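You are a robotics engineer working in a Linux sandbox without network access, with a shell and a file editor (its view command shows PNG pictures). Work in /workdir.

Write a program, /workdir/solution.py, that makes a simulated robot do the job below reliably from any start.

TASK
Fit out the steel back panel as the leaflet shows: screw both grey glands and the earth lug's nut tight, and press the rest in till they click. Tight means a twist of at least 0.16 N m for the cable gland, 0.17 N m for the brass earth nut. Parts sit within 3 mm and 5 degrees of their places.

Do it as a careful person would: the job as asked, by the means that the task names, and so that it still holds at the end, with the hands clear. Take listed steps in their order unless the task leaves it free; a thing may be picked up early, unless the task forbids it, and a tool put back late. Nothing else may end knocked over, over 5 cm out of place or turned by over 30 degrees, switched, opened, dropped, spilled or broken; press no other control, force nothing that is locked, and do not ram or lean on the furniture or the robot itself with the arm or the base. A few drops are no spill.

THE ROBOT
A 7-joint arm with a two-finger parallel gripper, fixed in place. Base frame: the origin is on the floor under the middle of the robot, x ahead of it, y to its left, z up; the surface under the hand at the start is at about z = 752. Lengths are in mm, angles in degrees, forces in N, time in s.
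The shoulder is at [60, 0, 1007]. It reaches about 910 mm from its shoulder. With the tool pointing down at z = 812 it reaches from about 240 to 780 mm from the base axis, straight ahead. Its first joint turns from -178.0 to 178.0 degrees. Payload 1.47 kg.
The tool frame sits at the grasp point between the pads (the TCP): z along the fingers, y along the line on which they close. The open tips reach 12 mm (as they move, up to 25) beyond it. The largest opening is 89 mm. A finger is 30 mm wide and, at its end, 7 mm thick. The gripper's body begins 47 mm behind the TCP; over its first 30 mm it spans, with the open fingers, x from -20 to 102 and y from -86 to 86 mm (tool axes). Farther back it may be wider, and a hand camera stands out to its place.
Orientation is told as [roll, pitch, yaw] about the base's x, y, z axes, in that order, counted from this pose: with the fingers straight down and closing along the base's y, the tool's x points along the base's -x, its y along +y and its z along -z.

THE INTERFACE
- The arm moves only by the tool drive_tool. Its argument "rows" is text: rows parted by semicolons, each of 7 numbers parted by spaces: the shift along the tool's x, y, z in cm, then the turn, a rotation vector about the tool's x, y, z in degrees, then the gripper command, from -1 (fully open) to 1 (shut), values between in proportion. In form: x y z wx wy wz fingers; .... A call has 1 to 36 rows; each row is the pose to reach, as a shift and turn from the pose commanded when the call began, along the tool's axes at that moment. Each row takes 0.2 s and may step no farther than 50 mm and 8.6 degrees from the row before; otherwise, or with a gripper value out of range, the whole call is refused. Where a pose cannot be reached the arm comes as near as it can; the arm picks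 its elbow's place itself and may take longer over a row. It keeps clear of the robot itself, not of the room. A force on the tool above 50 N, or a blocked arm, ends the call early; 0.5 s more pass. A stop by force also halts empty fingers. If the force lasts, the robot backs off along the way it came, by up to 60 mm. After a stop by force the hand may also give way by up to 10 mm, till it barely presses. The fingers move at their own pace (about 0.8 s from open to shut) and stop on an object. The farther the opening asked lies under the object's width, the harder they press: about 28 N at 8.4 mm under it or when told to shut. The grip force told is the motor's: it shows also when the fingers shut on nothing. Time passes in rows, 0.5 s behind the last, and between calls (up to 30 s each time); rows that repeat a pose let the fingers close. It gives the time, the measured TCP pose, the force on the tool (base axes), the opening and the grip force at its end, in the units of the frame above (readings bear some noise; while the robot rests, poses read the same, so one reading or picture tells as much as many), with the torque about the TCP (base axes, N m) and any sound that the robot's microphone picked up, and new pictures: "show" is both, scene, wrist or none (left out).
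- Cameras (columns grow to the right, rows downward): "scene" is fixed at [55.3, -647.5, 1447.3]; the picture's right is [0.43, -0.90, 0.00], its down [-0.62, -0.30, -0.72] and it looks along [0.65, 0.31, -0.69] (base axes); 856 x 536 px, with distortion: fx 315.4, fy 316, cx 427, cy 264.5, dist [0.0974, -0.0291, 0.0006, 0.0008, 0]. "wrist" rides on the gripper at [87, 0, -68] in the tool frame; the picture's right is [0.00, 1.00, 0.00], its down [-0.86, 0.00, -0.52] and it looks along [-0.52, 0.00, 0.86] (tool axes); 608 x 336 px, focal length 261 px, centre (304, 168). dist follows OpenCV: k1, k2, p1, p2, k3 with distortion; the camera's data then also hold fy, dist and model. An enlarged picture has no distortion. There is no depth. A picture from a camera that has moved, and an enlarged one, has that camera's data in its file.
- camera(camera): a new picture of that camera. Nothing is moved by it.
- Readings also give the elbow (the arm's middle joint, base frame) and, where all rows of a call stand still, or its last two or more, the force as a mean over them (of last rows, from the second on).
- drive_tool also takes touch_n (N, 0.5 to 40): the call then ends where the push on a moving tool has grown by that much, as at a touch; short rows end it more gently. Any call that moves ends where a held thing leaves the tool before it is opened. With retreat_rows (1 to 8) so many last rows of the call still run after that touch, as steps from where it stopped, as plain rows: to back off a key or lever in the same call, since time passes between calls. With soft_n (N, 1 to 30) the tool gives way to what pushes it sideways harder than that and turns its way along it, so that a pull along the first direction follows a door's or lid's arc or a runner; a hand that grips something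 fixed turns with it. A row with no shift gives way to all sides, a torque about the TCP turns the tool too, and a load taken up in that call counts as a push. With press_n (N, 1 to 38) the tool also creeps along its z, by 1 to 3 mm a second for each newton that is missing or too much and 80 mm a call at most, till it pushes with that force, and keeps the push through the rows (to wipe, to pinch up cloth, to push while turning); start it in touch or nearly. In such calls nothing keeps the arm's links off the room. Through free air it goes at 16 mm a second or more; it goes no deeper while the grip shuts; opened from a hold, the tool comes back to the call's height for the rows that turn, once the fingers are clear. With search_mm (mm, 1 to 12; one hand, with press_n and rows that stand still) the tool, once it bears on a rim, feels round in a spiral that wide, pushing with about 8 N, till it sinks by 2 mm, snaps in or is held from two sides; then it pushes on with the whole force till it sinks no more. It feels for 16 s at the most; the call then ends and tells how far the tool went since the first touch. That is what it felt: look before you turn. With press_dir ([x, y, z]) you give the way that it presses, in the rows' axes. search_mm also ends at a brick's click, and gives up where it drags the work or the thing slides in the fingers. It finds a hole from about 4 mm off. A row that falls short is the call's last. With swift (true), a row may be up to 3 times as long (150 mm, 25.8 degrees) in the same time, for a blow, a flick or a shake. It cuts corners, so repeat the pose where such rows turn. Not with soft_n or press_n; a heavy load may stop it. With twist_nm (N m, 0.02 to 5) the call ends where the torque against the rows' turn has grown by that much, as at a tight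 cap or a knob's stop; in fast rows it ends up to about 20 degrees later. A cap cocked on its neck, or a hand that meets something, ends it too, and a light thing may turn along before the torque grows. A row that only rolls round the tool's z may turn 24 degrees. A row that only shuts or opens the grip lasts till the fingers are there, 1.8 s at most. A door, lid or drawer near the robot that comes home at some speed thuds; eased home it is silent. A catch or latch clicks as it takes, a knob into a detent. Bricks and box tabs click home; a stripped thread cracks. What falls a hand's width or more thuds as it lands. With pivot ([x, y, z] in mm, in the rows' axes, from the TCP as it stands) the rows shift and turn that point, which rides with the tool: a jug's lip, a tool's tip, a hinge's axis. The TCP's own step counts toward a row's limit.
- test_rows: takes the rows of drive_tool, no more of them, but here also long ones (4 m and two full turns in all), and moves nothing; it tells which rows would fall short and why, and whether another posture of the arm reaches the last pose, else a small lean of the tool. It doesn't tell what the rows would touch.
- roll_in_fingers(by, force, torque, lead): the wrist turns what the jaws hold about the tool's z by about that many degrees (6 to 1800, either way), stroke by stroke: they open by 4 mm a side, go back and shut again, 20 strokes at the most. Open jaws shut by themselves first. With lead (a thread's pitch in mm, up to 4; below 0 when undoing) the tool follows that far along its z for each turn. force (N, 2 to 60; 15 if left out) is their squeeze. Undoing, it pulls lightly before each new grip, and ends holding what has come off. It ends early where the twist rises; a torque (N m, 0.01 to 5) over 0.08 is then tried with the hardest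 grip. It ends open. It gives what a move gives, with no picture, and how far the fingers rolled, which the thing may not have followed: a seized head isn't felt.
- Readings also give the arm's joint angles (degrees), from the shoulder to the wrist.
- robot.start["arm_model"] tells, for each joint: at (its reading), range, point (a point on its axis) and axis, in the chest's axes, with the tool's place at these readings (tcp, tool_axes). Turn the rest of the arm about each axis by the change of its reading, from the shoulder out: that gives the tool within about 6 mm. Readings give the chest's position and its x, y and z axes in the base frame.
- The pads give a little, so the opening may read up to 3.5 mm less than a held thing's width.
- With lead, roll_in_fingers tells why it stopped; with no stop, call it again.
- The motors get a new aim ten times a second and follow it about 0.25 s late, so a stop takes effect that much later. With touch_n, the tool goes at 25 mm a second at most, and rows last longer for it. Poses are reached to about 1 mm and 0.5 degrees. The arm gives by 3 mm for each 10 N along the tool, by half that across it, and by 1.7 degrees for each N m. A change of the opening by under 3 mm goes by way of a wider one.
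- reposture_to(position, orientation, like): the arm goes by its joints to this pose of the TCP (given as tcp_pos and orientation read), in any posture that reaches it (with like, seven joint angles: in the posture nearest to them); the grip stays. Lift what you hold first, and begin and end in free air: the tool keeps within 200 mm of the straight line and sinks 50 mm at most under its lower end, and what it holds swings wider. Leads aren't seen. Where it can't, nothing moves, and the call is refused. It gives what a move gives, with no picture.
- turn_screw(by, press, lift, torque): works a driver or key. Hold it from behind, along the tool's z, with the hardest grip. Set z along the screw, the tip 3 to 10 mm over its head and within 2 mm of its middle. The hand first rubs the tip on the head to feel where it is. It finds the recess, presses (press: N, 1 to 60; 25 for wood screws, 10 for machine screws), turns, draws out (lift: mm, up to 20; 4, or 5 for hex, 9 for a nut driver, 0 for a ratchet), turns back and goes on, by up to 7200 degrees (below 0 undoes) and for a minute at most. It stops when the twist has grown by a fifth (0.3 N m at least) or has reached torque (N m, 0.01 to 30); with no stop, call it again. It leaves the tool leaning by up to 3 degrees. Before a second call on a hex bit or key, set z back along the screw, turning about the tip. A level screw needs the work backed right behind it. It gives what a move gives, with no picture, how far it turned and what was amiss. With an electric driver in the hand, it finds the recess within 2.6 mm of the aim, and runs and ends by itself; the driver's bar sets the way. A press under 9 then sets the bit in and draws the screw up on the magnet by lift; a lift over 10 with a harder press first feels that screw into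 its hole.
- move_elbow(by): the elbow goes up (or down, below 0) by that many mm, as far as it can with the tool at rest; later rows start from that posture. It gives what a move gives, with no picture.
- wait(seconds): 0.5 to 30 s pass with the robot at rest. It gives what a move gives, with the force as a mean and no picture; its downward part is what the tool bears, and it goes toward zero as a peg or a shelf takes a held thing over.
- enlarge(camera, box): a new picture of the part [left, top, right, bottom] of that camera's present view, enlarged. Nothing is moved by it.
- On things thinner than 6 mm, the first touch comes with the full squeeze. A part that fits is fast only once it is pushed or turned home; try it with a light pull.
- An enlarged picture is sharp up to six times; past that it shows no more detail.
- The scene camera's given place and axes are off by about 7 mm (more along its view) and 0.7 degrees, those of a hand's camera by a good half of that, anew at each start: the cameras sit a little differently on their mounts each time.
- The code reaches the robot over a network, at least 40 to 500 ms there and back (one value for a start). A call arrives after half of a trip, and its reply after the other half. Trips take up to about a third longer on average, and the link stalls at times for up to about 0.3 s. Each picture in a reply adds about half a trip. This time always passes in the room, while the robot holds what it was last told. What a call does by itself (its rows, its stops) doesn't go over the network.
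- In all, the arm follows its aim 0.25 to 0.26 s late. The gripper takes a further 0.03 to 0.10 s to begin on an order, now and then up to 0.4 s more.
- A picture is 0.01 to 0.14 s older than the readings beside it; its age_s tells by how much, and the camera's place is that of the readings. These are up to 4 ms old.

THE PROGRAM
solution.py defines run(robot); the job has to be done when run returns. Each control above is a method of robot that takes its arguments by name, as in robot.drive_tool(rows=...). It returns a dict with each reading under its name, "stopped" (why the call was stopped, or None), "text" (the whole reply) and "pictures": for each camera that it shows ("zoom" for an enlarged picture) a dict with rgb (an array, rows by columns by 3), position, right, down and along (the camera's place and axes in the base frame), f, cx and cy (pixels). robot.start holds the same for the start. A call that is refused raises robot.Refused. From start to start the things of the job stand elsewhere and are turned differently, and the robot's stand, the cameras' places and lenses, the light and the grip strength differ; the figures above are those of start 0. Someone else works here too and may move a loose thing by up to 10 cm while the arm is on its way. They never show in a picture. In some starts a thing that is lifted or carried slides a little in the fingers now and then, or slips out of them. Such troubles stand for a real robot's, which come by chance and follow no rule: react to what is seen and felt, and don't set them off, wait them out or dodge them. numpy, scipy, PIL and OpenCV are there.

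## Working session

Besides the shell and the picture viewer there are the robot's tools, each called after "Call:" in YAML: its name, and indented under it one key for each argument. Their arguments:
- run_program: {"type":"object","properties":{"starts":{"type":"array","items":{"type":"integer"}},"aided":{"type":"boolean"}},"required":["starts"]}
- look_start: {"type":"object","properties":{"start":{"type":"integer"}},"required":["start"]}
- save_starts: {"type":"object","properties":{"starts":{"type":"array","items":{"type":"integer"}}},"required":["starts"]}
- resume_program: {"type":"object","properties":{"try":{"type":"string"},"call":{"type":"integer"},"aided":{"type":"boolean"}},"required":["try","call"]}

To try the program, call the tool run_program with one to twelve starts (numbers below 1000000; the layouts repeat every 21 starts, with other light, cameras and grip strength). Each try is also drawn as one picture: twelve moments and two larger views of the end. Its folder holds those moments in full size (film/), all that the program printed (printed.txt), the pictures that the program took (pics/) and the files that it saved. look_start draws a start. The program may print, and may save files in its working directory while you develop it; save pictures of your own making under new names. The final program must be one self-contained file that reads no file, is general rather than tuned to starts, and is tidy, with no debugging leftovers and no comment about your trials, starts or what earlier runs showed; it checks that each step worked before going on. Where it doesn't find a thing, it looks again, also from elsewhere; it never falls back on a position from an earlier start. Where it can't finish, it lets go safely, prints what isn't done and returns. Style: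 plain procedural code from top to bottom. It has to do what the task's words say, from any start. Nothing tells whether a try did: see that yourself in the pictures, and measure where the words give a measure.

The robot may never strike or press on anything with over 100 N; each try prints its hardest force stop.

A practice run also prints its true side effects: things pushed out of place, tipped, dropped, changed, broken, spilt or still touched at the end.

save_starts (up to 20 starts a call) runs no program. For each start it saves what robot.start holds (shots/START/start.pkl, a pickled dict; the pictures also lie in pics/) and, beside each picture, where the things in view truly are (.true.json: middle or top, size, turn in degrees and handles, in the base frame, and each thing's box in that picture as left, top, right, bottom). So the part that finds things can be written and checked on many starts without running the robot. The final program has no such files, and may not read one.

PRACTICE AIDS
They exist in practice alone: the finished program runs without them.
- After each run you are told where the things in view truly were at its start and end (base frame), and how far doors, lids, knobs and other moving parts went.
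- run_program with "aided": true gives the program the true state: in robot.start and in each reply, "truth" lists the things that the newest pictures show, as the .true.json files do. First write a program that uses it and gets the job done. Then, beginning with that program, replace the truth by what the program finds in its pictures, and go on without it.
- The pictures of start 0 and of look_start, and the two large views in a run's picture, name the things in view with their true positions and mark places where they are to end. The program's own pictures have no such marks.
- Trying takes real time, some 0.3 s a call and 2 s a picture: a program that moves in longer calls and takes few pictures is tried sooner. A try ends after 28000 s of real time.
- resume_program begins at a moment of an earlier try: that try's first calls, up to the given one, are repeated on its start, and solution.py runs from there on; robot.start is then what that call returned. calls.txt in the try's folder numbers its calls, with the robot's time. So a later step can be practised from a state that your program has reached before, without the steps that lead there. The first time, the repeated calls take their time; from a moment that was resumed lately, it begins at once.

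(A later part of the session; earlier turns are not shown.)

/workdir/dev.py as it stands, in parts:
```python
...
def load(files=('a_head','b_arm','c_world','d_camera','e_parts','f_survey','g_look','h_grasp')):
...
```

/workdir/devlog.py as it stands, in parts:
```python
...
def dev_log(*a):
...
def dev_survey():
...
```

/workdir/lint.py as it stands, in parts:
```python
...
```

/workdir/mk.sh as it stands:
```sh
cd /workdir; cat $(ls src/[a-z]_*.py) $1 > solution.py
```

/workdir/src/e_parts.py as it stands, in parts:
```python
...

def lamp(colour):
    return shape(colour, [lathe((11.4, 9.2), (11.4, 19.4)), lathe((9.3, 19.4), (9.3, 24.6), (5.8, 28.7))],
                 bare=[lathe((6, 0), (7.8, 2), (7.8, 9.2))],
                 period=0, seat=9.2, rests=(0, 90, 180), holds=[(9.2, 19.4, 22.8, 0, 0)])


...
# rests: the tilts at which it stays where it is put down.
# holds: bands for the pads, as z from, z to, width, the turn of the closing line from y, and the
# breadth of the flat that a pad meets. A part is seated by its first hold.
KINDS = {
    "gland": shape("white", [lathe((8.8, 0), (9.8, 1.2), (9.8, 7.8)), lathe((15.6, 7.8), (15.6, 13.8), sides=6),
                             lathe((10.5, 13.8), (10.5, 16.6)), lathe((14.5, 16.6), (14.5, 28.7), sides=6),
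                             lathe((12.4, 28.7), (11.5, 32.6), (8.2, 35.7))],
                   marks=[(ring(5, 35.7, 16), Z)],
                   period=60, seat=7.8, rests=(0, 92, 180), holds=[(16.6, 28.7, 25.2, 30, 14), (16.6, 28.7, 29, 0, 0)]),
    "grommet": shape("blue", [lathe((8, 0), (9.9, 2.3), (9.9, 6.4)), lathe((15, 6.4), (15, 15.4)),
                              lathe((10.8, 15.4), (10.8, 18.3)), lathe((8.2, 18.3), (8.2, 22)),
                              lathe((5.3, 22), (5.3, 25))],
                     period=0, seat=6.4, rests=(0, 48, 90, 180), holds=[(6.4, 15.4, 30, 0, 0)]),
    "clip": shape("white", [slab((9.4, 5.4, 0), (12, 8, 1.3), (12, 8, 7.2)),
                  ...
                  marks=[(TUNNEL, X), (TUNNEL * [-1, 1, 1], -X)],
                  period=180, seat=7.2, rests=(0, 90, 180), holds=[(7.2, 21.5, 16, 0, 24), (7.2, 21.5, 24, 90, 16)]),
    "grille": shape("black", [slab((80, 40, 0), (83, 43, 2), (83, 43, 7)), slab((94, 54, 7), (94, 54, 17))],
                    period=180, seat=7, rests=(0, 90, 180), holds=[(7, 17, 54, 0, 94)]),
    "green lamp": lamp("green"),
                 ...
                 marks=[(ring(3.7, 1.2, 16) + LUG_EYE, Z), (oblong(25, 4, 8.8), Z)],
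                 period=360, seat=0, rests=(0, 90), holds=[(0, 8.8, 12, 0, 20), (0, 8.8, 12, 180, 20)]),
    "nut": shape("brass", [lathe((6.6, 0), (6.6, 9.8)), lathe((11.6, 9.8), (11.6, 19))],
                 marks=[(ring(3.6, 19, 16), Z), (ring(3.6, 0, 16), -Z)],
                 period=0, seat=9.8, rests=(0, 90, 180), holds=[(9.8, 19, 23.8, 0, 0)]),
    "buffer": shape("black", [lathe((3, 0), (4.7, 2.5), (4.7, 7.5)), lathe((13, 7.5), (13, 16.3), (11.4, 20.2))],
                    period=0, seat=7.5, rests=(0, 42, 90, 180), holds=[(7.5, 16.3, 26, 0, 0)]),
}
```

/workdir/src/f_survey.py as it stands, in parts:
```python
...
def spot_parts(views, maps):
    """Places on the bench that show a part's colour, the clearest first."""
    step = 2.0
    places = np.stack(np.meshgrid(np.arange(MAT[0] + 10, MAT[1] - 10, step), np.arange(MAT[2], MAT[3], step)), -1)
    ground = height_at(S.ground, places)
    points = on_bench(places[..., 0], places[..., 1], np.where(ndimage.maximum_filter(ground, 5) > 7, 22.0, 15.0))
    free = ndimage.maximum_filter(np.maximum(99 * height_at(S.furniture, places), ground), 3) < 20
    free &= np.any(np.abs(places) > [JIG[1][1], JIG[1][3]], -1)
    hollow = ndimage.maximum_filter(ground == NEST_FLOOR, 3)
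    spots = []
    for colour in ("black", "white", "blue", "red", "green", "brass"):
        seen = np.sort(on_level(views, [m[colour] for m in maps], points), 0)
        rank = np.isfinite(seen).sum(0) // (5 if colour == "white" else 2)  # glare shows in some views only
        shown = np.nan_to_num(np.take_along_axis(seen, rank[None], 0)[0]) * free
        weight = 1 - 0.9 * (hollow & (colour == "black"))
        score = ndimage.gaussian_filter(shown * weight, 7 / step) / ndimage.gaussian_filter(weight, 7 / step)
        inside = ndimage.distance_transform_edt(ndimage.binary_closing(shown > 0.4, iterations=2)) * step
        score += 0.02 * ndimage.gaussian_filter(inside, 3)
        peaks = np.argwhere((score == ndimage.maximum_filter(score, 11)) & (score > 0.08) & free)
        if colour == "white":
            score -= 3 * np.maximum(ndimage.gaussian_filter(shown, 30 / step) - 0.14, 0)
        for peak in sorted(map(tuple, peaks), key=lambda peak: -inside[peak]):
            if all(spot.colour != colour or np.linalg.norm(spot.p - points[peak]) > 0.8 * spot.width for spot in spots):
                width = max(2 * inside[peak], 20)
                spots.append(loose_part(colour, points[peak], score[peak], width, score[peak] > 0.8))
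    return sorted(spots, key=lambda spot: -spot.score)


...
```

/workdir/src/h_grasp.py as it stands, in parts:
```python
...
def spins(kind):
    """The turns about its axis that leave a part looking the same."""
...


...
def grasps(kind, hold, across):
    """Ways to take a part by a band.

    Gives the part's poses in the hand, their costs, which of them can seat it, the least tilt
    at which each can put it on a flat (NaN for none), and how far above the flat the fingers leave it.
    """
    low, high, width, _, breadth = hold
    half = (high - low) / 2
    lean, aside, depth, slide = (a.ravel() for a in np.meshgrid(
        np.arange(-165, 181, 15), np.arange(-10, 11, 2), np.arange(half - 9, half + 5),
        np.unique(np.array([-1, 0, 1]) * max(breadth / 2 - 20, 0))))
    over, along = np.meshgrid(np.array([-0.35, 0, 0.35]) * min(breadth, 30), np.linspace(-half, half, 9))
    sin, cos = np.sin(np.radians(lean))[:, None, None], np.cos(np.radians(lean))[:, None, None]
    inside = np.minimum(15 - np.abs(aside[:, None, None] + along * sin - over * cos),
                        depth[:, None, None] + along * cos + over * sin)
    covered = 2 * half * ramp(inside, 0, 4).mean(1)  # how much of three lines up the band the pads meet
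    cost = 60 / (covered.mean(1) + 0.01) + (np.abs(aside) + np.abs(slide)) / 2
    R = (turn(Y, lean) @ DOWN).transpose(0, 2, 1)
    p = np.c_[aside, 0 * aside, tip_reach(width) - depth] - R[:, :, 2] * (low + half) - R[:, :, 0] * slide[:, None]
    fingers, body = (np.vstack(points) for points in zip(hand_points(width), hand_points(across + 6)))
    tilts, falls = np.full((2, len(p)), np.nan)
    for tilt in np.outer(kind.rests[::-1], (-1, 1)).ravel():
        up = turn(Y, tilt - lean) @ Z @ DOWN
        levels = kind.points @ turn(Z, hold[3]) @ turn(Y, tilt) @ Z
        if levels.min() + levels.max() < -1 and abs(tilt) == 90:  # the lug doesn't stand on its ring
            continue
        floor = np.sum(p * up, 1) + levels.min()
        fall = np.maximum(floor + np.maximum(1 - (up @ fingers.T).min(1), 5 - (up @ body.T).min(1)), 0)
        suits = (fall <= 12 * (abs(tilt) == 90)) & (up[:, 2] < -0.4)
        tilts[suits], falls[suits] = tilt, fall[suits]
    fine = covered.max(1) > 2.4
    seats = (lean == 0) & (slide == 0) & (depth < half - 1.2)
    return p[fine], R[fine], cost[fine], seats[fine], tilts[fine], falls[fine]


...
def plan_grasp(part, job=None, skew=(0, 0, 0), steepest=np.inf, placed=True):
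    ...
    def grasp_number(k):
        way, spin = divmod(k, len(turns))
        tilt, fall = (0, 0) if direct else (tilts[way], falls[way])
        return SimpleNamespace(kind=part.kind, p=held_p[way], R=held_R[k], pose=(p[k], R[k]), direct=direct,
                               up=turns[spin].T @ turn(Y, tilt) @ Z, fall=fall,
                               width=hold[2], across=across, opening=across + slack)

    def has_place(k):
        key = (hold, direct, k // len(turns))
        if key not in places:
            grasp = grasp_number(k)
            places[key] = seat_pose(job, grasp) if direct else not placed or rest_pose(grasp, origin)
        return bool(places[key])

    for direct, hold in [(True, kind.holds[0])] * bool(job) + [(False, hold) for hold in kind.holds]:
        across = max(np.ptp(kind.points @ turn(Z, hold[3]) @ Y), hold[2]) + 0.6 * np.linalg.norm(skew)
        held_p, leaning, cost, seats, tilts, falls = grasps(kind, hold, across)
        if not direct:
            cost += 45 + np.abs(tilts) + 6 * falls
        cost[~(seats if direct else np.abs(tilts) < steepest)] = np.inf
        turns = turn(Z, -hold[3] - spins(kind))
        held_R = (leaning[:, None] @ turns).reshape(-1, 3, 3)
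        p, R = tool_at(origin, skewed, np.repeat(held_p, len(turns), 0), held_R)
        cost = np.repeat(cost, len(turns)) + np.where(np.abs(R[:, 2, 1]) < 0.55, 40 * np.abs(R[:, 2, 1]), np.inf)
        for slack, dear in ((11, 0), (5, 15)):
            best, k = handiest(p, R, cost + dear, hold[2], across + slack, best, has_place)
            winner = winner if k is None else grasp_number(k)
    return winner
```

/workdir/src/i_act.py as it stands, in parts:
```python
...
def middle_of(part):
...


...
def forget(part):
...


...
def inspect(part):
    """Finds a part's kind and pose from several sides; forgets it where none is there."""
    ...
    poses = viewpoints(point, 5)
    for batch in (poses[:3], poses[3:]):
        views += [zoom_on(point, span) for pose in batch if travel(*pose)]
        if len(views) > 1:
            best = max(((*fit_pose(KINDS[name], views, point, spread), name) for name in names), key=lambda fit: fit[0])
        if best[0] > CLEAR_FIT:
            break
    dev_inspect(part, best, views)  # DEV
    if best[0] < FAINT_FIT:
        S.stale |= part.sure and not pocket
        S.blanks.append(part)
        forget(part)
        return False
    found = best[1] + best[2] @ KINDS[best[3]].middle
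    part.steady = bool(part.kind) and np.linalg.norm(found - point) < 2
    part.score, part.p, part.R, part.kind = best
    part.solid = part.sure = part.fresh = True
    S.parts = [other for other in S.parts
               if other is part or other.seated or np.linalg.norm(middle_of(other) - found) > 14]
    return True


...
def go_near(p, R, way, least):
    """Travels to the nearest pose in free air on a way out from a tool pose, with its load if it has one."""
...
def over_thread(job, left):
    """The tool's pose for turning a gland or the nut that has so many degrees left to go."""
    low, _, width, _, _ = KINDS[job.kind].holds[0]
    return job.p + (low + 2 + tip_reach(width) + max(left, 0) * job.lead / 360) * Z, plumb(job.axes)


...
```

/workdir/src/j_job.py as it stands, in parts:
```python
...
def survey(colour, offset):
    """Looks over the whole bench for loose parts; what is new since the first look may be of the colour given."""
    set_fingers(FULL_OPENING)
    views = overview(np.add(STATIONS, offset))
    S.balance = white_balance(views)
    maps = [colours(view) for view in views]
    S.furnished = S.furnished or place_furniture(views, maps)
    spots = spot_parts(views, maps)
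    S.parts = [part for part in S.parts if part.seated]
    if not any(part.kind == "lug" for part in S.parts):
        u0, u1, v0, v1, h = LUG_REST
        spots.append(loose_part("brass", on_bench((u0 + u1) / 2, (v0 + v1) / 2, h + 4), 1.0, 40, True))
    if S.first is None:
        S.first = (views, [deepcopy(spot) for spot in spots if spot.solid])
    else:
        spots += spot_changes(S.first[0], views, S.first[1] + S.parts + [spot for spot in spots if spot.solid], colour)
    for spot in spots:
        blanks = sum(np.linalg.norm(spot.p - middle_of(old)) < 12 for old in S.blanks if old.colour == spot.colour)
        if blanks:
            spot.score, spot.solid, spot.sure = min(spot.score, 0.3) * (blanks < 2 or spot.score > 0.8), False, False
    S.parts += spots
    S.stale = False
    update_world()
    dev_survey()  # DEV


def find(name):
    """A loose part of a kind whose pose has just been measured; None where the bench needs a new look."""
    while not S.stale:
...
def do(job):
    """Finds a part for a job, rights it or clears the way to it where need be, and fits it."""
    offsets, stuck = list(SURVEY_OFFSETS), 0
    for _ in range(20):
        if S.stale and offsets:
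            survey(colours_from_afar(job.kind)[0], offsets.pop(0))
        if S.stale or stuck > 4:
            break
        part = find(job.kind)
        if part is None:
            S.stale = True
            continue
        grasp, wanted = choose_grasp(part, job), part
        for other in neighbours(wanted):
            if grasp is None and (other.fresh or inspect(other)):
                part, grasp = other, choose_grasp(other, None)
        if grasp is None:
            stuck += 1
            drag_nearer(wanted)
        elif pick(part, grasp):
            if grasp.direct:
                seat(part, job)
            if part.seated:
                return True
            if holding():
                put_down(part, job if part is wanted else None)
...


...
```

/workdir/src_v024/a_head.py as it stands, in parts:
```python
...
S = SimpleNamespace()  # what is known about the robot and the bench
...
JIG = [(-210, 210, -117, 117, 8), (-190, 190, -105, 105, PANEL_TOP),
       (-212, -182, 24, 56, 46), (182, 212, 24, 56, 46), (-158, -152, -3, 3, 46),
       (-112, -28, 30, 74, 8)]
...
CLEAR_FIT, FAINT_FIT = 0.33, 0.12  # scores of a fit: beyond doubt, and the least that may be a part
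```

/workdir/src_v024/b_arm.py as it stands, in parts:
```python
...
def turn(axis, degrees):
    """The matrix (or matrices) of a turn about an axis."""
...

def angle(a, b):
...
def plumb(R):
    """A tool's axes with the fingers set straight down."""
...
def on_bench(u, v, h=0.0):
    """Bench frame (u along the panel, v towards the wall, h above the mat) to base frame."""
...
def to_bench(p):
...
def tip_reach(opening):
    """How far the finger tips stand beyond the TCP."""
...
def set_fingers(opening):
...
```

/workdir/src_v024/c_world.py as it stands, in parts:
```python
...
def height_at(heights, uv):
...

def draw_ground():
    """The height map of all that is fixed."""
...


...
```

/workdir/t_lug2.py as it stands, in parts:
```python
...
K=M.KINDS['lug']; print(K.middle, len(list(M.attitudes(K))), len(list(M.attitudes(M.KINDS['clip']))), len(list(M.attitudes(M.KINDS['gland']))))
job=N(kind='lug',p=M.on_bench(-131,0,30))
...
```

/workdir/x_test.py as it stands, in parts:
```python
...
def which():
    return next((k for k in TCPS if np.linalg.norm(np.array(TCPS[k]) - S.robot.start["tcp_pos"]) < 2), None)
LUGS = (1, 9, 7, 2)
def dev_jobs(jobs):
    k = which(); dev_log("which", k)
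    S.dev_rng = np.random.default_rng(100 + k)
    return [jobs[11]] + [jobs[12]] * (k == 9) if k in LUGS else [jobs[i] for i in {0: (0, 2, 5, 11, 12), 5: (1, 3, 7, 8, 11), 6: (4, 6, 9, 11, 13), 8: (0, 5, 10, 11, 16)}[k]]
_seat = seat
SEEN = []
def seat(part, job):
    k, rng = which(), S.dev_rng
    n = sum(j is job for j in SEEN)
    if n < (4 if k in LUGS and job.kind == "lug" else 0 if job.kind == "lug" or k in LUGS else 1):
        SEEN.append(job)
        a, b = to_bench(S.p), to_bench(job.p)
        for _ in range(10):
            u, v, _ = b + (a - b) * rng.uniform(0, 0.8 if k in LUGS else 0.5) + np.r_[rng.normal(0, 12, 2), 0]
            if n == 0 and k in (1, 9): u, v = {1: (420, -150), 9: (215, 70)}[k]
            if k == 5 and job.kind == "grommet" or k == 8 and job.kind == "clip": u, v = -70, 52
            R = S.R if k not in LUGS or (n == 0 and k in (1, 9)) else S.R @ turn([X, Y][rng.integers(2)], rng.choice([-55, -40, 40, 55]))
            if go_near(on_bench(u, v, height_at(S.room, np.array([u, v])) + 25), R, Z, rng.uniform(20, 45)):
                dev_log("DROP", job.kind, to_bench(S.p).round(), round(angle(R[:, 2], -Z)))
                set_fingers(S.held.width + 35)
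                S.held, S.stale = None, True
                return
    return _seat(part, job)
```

```bash
cd /workdir && awk '$1>=372 && $1<=432' runs/025_start6/log.txt | cut -c1-200; for k in 6 8; do grep SURVEY runs/025_start$k/log.txt | tail -1 | tr ' ' '\n' | grep -E '^black' | tr '\n' ' '; echo; done; grep SURVEY runs/025_start6/log.txt | sed -n 2p | tr ' ' '\n' | grep -E '^blue' | tr '\n' ' '; echo; grep SURVEY runs/025_start0/log.txt | sed -n 2p | tr ' ' '\n' | grep -E '^white' | tr '\n' ' '; echo; grep SURVEY runs/025_start0/log.txt | sed -n 3p | tr ' ' '\n' | grep -E '^blue' | tr '\n' ' '; grep origin runs/025_start[680]/log.txt
```

```text
372 inspect white 1.86 -> clip 0.35 [83.4 39.2 41.1] t1 3 truth cable clip e[ 0.7 -0.2 -0.2] t0
372 --- grasp clip direct True lean 0 tool 0 x 0 open 27 rest 0
389 last look 0.33 [ 0.   0.1 -0. ]
401 at grasp [-0.5 -0.1 -0.2] None
403 gripped 0.0 20.3 [0.1, 1.1, -1.2]
430 inspect white 0.35 -> clip -0.08 [82.  55.5 41.6] t4 5 no truth
black:1.47/56@-372,272 black:0.30/44@-332,84 black:0.94/25@-416,-90 black:0.93/23@-228,-178 black:0.92/24@-254,136 black:0.81/20@246,92 black:0.36/20@272,266 black:0.31/20@112,-222 black:0.30/20@162,-138 black:0.23/20@364,404 black:0.22/20@358,378 
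black:1.46/56@-188,148 black:0.30/44@-320,84 black:0.93/22@-346,-136 black:0.93/23@-154,-168 black:0.93/24@-242,-184 black:0.65/24@-264,-26 black:0.24/20@258,36 black:0.23/20@-260,30 
blue:1.11/31@-100,142 blue:1.10/30@48,-146 blue:1.08/30@-68,-194 
white:0.94/23@40,-160 white:0.92/25@358,142 white:0.88/20@308,140 white:0.87/23@264,-8 white:0.86/20@386,-160 white:0.20/20@-536,-130 white:0.21/40@300,-222 white:0.22/40@354,-222 white:0.26/40@248,18 
blue:1.10/30@-220,-2 blue:1.07/28@-108,138 blue:0.99/24@204,-46 blue:0.26/40@248,18 runs/025_start0/log.txt:53 origin [474.74 200.16 739.54] mount [-2.5   0.5  -3.09 -0.05 -0.29  0.01] yaw 179.98
runs/025_start6/log.txt:42 origin [475.7  149.34 739.78] mount [ 2.92 -0.24  5.03  0.03 -0.    0.13] yaw 179.88
runs/025_start8/log.txt:43 origin [ 477.15 -264.09  739.56] mount [-1.62  0.39 -0.65 -0.23 -0.02  0.24] yaw 135.06
```

```bash
cd /workdir && cp -r src src_v025 && python3 - <<'EOF'
def sub(f, a, b):
    s = open(f).read(); assert s.count(a) == 1, (f, a, s.count(a)); open(f, 'w').write(s.replace(a, b))
e='src/e_parts.py'
sub(e, '''def lamp(colour):''', '''def band(low, high, width, breadth=0, spin=0, tip=0):
    """A band that the pads can hold: where it begins and ends along z, its width, and the breadth of its flats.

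    Its axes, with the closing line along y, are the part's turned by spin about z and then by tip about y.
    """
    return SimpleNamespace(low=low, high=high, width=width, breadth=breadth, tip=abs(tip),
                           axes=turn(Y, tip) @ turn(Z, spin))


def lamp(colour):''')
sub(e, 'holds=[(9.2, 19.4, 22.8, 0, 0)]', 'holds=[band(9.2, 19.4, 22.8)]')
sub(e, '''# holds: bands for the pads, as z from, z to, width, the turn of the closing line from y, and the
# breadth of the flat that a pad meets. A part is seated by its first hold.
''', '''# holds: bands for the pads. A part is seated by the first.
''')
sub(e, '''period=60, seat=7.8, rests=(0, 92, 180), holds=[(16.6, 28.7, 25.2, 30, 14), (16.6, 28.7, 29, 0, 0)]),''',
 '''period=60, seat=7.8, rests=(0, 92, 180),
                   holds=[band(16.6, 28.7, 25.2, 14, 30), band(16.6, 28.7, 29)]),''')
sub(e, 'holds=[(6.4, 15.4, 30, 0, 0)]', 'holds=[band(6.4, 15.4, 30)]')
sub(e, 'holds=[(7.2, 21.5, 16, 0, 24), (7.2, 21.5, 24, 90, 16)]', 'holds=[band(7.2, 21.5, 16, 24), band(7.2, 21.5, 24, 16, 90)]')
sub(e, 'holds=[(7, 17, 54, 0, 94)]', 'holds=[band(7, 17, 54, 94)]')
sub(e, ''' holds=[(0, 8.8, 12, 0, 20), (0, 8.8, 12, 180, 20)]),''', '''
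                 holds=[band(0, 8.8, 12, 20), band(0, 8.8, 12, 20, 180),
                        band(-11, 11, 9, 9, 90, -90), band(-11, 11, 9, 9, -90, -90)]),''')
sub(e, 'holds=[(9.8, 19, 23.8, 0, 0)]', 'holds=[band(9.8, 19, 23.8)]')
sub(e, 'holds=[(7.5, 16.3, 26, 0, 0)]', 'holds=[band(7.5, 16.3, 26)]')
h='src/h_grasp.py'
sub(h, '''    low, high, width, _, breadth = hold
    half = (high - low) / 2
''', '''    half, width, breadth = (hold.high - hold.low) / 2, hold.width, hold.breadth
''')
sub(h, '''    p = np.c_[aside, 0 * aside, tip_reach(width) - depth] - R[:, :, 2] * (low + half) - R[:, :, 0] * slide[:, None]
''', '''    p = np.c_[aside, 0 * aside, tip_reach(width) - depth] - R[:, :, 0] * slide[:, None]
    p -= R @ [0, kind.middle @ hold.axes @ Y, hold.low + half]
''')
sub(h, 'levels = kind.points @ turn(Z, hold[3]) @ turn(Y, tilt) @ Z', 'levels = kind.points @ hold.axes @ turn(Y, tilt) @ Z')
sub(h, 'width=hold[2], across', 'width=hold.width, across')
sub(h, 'key = (hold, direct,', 'key = (id(hold), direct,')
sub(h, 'across = max(np.ptp(kind.points @ turn(Z, hold[3]) @ Y), hold[2])', 'across = max(np.ptp(kind.points @ hold.axes @ Y), hold.width)')
sub(h, 'cost += 45 + np.abs(tilts) + 6 * falls', 'cost += 45 + np.abs(tilts) + hold.tip + 6 * falls')
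sub(h, 'np.abs(tilts) < steepest)', 'np.abs(tilts) + hold.tip < steepest)')
sub(h, 'turns = turn(Z, -hold[3] - spins(kind))', 'turns = hold.axes.T @ turn(Z, -spins(kind))')
sub(h, 'cost + dear, hold[2], across', 'cost + dear, hold.width, across')
i='src/i_act.py'
sub(i, '''    low, _, width, _, _ = KINDS[job.kind].holds[0]
    return job.p + (low + 2 + tip_reach(width) + max(left, 0) * job.lead / 360) * Z, plumb(job.axes)''',
'''    hold = KINDS[job.kind].holds[0]
    return job.p + (hold.low + 2 + tip_reach(hold.width) + max(left, 0) * job.lead / 360) * Z, plumb(job.axes)''')
sub(i, '''    if best[0] < FAINT_FIT:
        S.stale |= part.sure and not pocket
        S.blanks.append(part)
        forget(part)
        return False
    found = best[1] + best[2] @ KINDS[best[3]].middle
    part.steady = bool(part.kind) and np.linalg.norm(found - point) < 2
    part.score, part.p, part.R, part.kind = best
    part.solid = part.sure = part.fresh = True
    S.parts = [other for other in S.parts
               if other is part or other.seated or np.linalg.norm(middle_of(other) - found) > 14]
    return True
''', '''    found = best[1] + best[2] @ KINDS[best[3]].middle if best[0] >= FAINT_FIT else None
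    if found is None or any(other.seated and np.linalg.norm(middle_of(other) - found) < 8 for other in S.parts):
        S.stale |= part.sure and not pocket
        S.blanks.append(part)
        forget(part)
        return False
    part.steady = bool(part.kind) and np.linalg.norm(found - point) < 2
    part.score, part.p, part.R, part.kind = best
    part.solid = part.sure = part.fresh = True
    size = max(KINDS[part.kind].girth / 4, 14)
    S.parts = [other for other in S.parts
               if other is part or other.seated or np.linalg.norm(middle_of(other) - found) > size]
    return True
''')
j='src/j_job.py'
sub(j, '''    dev_survey()  # DEV
''', '''    dev_survey()  # DEV
    for spot in spots:
        if spot.solid and over_panel(to_bench(spot.p)) and any(spot is part for part in S.parts):
            inspect(spot)
''')
sub(j, '''    for _ in range(20):
        if S.stale and offsets:
''', '''    for attempt in range(20):
        S.stale |= attempt in (7, 14)  # something may have been misjudged
        if S.stale and offsets:
''')
sub('src/f_survey.py', "    free &= np.any(np.abs(places) > [JIG[1][1], JIG[1][3]], -1)\n", "    free &= ~over_panel(places)\n")
sub('src/c_world.py', '''def draw_ground():''', '''def over_panel(uv):
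    return np.all(np.abs(uv[..., :2]) <= [JIG[1][1], JIG[1][3]], -1)


def draw_ground():''')
EOF
grep -n "hold\[" src/*.py; python3 t_lug2.py; python3 t_up.py
```

```text
[-9.65  0.    4.4 ] 156 64 58
flat 0 ringz 0 [lean 0 tool 0 x0 fall 0.0 direct] 1
flat 100 ringz 0 [lean 0 tool 0 x0 fall 0.0 direct] 1
flat 200 ringz 0 [lean 0 tool 0 x0 fall 0.0 direct] 0
upside 0 ringz 0 [lean 120 tool 60 x-6 fall 0.0 ->90 ringz 24 at [ 480. -146.   12.]] [lean 60 tool 30 x-14 fall 0.0 ->0 ringz 0 at [ 485. -150.    0.]] [lean 0 tool 0 x0 fall 0.0 direct] 3
upside 100 ringz 0 [lean 150 tool 30 x4 fall 5.9 ->90 ringz 24 at [ 477. -139.   12.]] [lean 60 tool 30 x-14 fall 0.0 ->0 ringz 0 at [ 485. -150.    0.]] [lean 0 tool 0 x0 fall 0.0 direct] 5
upside 200 ringz 0 NONE 1
end 0 ringz 24 [lean 60 tool 30 x-14 fall 0.0 ->0 ringz 0 at [ 485. -150.    0.]] [lean 0 tool 0 x0 fall 0.0 direct] 2
end 100 ringz 24 [lean 60 tool 30 x-14 fall 0.0 ->0 ringz 0 at [ 485. -150.    0.]] [lean 0 tool 0 x0 fall 0.0 direct] 2
end 200 ringz 24 [lean 90 tool 0 x0 fall 0.0 ->90 ringz 24 at [ 481. -146.   12.]] [lean 60 tool 30 x-14 fall 0.0 ->0 ringz 0 at [ 485. -150.    0.]] [lean 0 tool 0 x0 fall 0.0 direct] 5
side 0 ringz 0 [lean 90 tool 0 x0 fall 0.0 ->90 ringz 0 at [ 470. -146.    7.]] [lean 90 tool 0 x0 fall 0.0 ->90 ringz 0 at [ 478. -132.    7.]] [lean 90 tool 0 x0 fall 0.0 ->90 ringz 0 at [ 518. -132.    7.]] [lean 90 tool 0 x0 fall 0.0 ->90 ringz 0 at [ 473. -134.    7.]] 30
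side 100 ringz 0 [lean 90 tool 0 x0 fall 0.0 ->90 ringz 0 at [ 514. -151.    7.]] [lean 90 tool 0 x0 fall 0.0 ->90 ringz 0 at [ 470. -144.    7.]] [lean 90 tool 0 x0 fall 0.0 ->90 ringz 0 at [ 513. -134.    7.]] [lean 90 tool 0 x0 fall 0.0 ->90 ringz 0 at [ 516. -132.    7.]] 27
side 200 ringz 0 [lean 90 tool 0 x0 fall 0.0 ->90 ringz 0 at [484. -92.   7.]] [lean 90 tool 0 x0 fall 0.0 ->90 ringz 0 at [ 490. -140.    7.]] [lean 90 tool 0 x0 fall 0.0 ->90 ringz 0 at [ 479. -153.    7.]] [lean 90 tool 0 x0 fall 0.0 ->90 ringz 0 at [ 474. -111.    7.]] 27
buffer [lean 120 tool 60 x-6 fall 1.6 ->90 at [ 450. -129.   13.]] [lean 90 tool 0 x-8 fall 0.0 ->42 at [ 462. -139.    3.]] [lean 0 tool 42 x-2 fall 0.0 direct] 4
nut [lean 150 tool 30 x8 fall 11.4 ->90 at [ 462. -141.   12.]] [lean 60 tool 30 x-6 fall 0.0 ->0 at [ 460. -142.    0.]] [lean 0 tool 0 x0 fall 0.0 direct] 3
clip [lean 150 tool 30 x-2 fall 1.2 ->90 at [ 468. -140.   12.]] [lean 60 tool 30 x-5 fall 0.0 ->0 at [ 470. -142.    0.]] [lean 0 tool 0 x0 fall 0.0 direct] 4
red lamp [lean 150 tool 30 x-6 fall 0.0 ->90 at [ 467. -134.   11.]] [lean 60 tool 30 x-2 fall 0.0 ->0 at [ 460. -132.    0.]] [lean 0 tool 0 x0 fall 0.0 direct] 3
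gland [lean 150 tool 30 x-4 fall 0.0 ->92 at [ 475. -159.   16.]] [lean 60 tool 30 x-4 fall 0.0 ->0 at [ 470. -142.    0.]] [lean 0 tool 0 x0 fall 0.0 direct] 5
grommet [lean 150 tool 30 x-1 fall 0.0 ->90 at [458. -99.  15.]] [lean 90 tool 0 x2 fall 0.0 ->48 at [ 460. -151.    7.]] [lean 0 tool 48 x-4 fall 0.0 direct] 5
grille [lean 150 tool 30 x0 fall 0.0 ->90 at [ 492. -150.   47.]] [lean 60 tool 30 x-9 fall 0.0 ->0 at [ 490. -152.    0.]] [lean 0 tool 0 x0 fall 0.0 direct] 7
```

```bash
cd /workdir && sed -i 's/suits = (fall <= 12 \* (abs(tilt) == 90))/suits = (fall <= 12 * (abs(tilt) + hold.tip == 90))/' src/h_grasp.py && python3 t_lug2.py | tail -3 && python3 - <<'EOF'
import numpy as np,dev
M=dev.load(); K=M.KINDS['lug']
for h in K.holds:
    p,R,c,s,t,f=M.grasps(K,h,max(np.ptp(K.points@h.axes@M.Y),h.width)); lean=np.round(M.angle(R[:,:,2],-M.Z))
    print(h.axes.round(1).tolist(),len(p),sorted({(int(l),int(x)) for l,x in zip(lean,t) if np.isfinite(x)}))
EOF
```

```text
side 0 ringz 0 [lean 90 tool 30 x6 fall 7.8 ->90 ringz 24 at [ 480. -146.   12.]] [lean 60 tool 30 x-14 fall 0.0 ->0 ringz 0 at [ 485. -150.    0.]] [lean 0 tool 0 x0 fall 0.0 direct] 4
side 100 ringz 0 [lean 90 tool 0 x0 fall 0.0 ->90 ringz 0 at [ 484. -152.    7.]] [lean 90 tool 30 x6 fall 7.8 ->90 ringz 24 at [ 480. -146.   12.]] [lean 60 tool 30 x-14 fall 0.0 ->0 ringz 0 at [ 485. -150.    0.]] [lean 0 tool 0 x0 fall 0.0 direct] 12
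side 200 ringz 0 [lean 90 tool 60 x-10 fall 2.8 ->90 ringz 24 at [ 480. -146.   12.]] [lean 60 tool 30 x-14 fall 0.0 ->0 ringz 0 at [ 485. -150.    0.]] [lean 0 tool 0 x0 fall 0.0 direct] 6
[[1.0, 0.0, 0.0], [0.0, 1.0, 0.0], [0.0, 0.0, 1.0]] 3274 [(0, 0), (15, 0), (30, -90), (30, 0), (45, -90), (45, 0), (60, -90), (60, 0), (75, -90), (90, -90), (105, -90), (120, -90), (135, -90)]
[[-1.0, -0.0, 0.0], [0.0, -1.0, 0.0], [0.0, 0.0, 1.0]] 3274 [(0, 0), (15, 0), (30, 0), (45, 0), (45, 90), (60, 0), (60, 90), (75, 90), (90, 90), (105, 90), (120, 90), (135, 90), (150, 90)]
[[0.0, -0.0, -1.0], [1.0, 0.0, 0.0], [0.0, -1.0, 0.0]] 3696 [(0, 0), (15, 0), (30, 0), (45, -90), (45, 0), (60, -90), (60, 0), (60, 90), (75, -90), (75, 90), (90, -90), (90, 90), (105, -90), (105, 90), (120, -90), (120, 90), (135, 90), (150, 90)]
[[0.0, 0.0, -1.0], [-1.0, 0.0, 0.0], [0.0, 1.0, 0.0]] 3696 [(0, 0), (15, 0), (30, 0), (45, -90), (45, 0), (60, -90), (60, 0), (60, 90), (75, -90), (75, 90), (90, -90), (90, 90), (105, -90), (105, 90), (120, -90), (120, 90), (135, 90), (150, 90)]
```

```bash
cd /workdir && python3 - <<'EOF'
s=open('x_test.py').read()
head=s[:s.index('LUGS =')]
open('x_test.py','w').write(head+'''LUGS = (1, 9, 7, 2)
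def dev_jobs(jobs):
    k = which(); dev_log("which", k)
    S.dev_rng = np.random.default_rng(200 + k)
    return [jobs[11]] if k in LUGS else [jobs[i] for i in {0: (8, 13), 5: (3, 8), 6: (8, 9), 8: (0, 1, 8)}[k]]
_seat = seat
SEEN = []
def seat(part, job):
    k, rng = which(), S.dev_rng
    n = sum(j is job for j in SEEN)
    if n < (2 if job.kind in ("lug", "grille") else 1):
        SEEN.append(job)
        a, b = to_bench(S.p), to_bench(job.p)
        for _ in range(10):
            u, v, _ = b + (a - b) * rng.uniform(0, 0.5) + np.r_[rng.normal(0, 12, 2), 0]
            if k in LUGS: u, v = [(rng.uniform(20, 150), rng.uniform(-50, 50)), (rng.uniform(280, 480), rng.uniform(-80, 40))][n]
            if job.kind == "gland": u, v = to_bench(job.p)[:2] + rng.normal(0, 15, 2)
            R = S.R if k not in LUGS else S.R @ turn(X, rng.choice([-55, -50, 50, 55]))
            if go_near(on_bench(u, v, height_at(S.room, np.array([u, v])) + 25), R, Z, rng.uniform(15, 35)):
                dev_log("DROP", job.kind, to_bench(S.p).round(), round(angle(R[:, 2], -Z)))
                set_fingers(S.held.width + 35)
                S.held, S.stale = None, True
                return
    return _seat(part, job)
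''')
EOF
sh mk.sh "devlog.py x_test.py" && python3 lint.py | grep -v "{'u'}"; awk 'length>120 && !/# DEV/' src/*.py
```

```text
unused {'_zoom', 'os'}
                  period=180, seat=7.2, rests=(0, 90, 180), holds=[band(7.2, 21.5, 16, 24), band(7.2, 21.5, 24, 16, 90)]),
```

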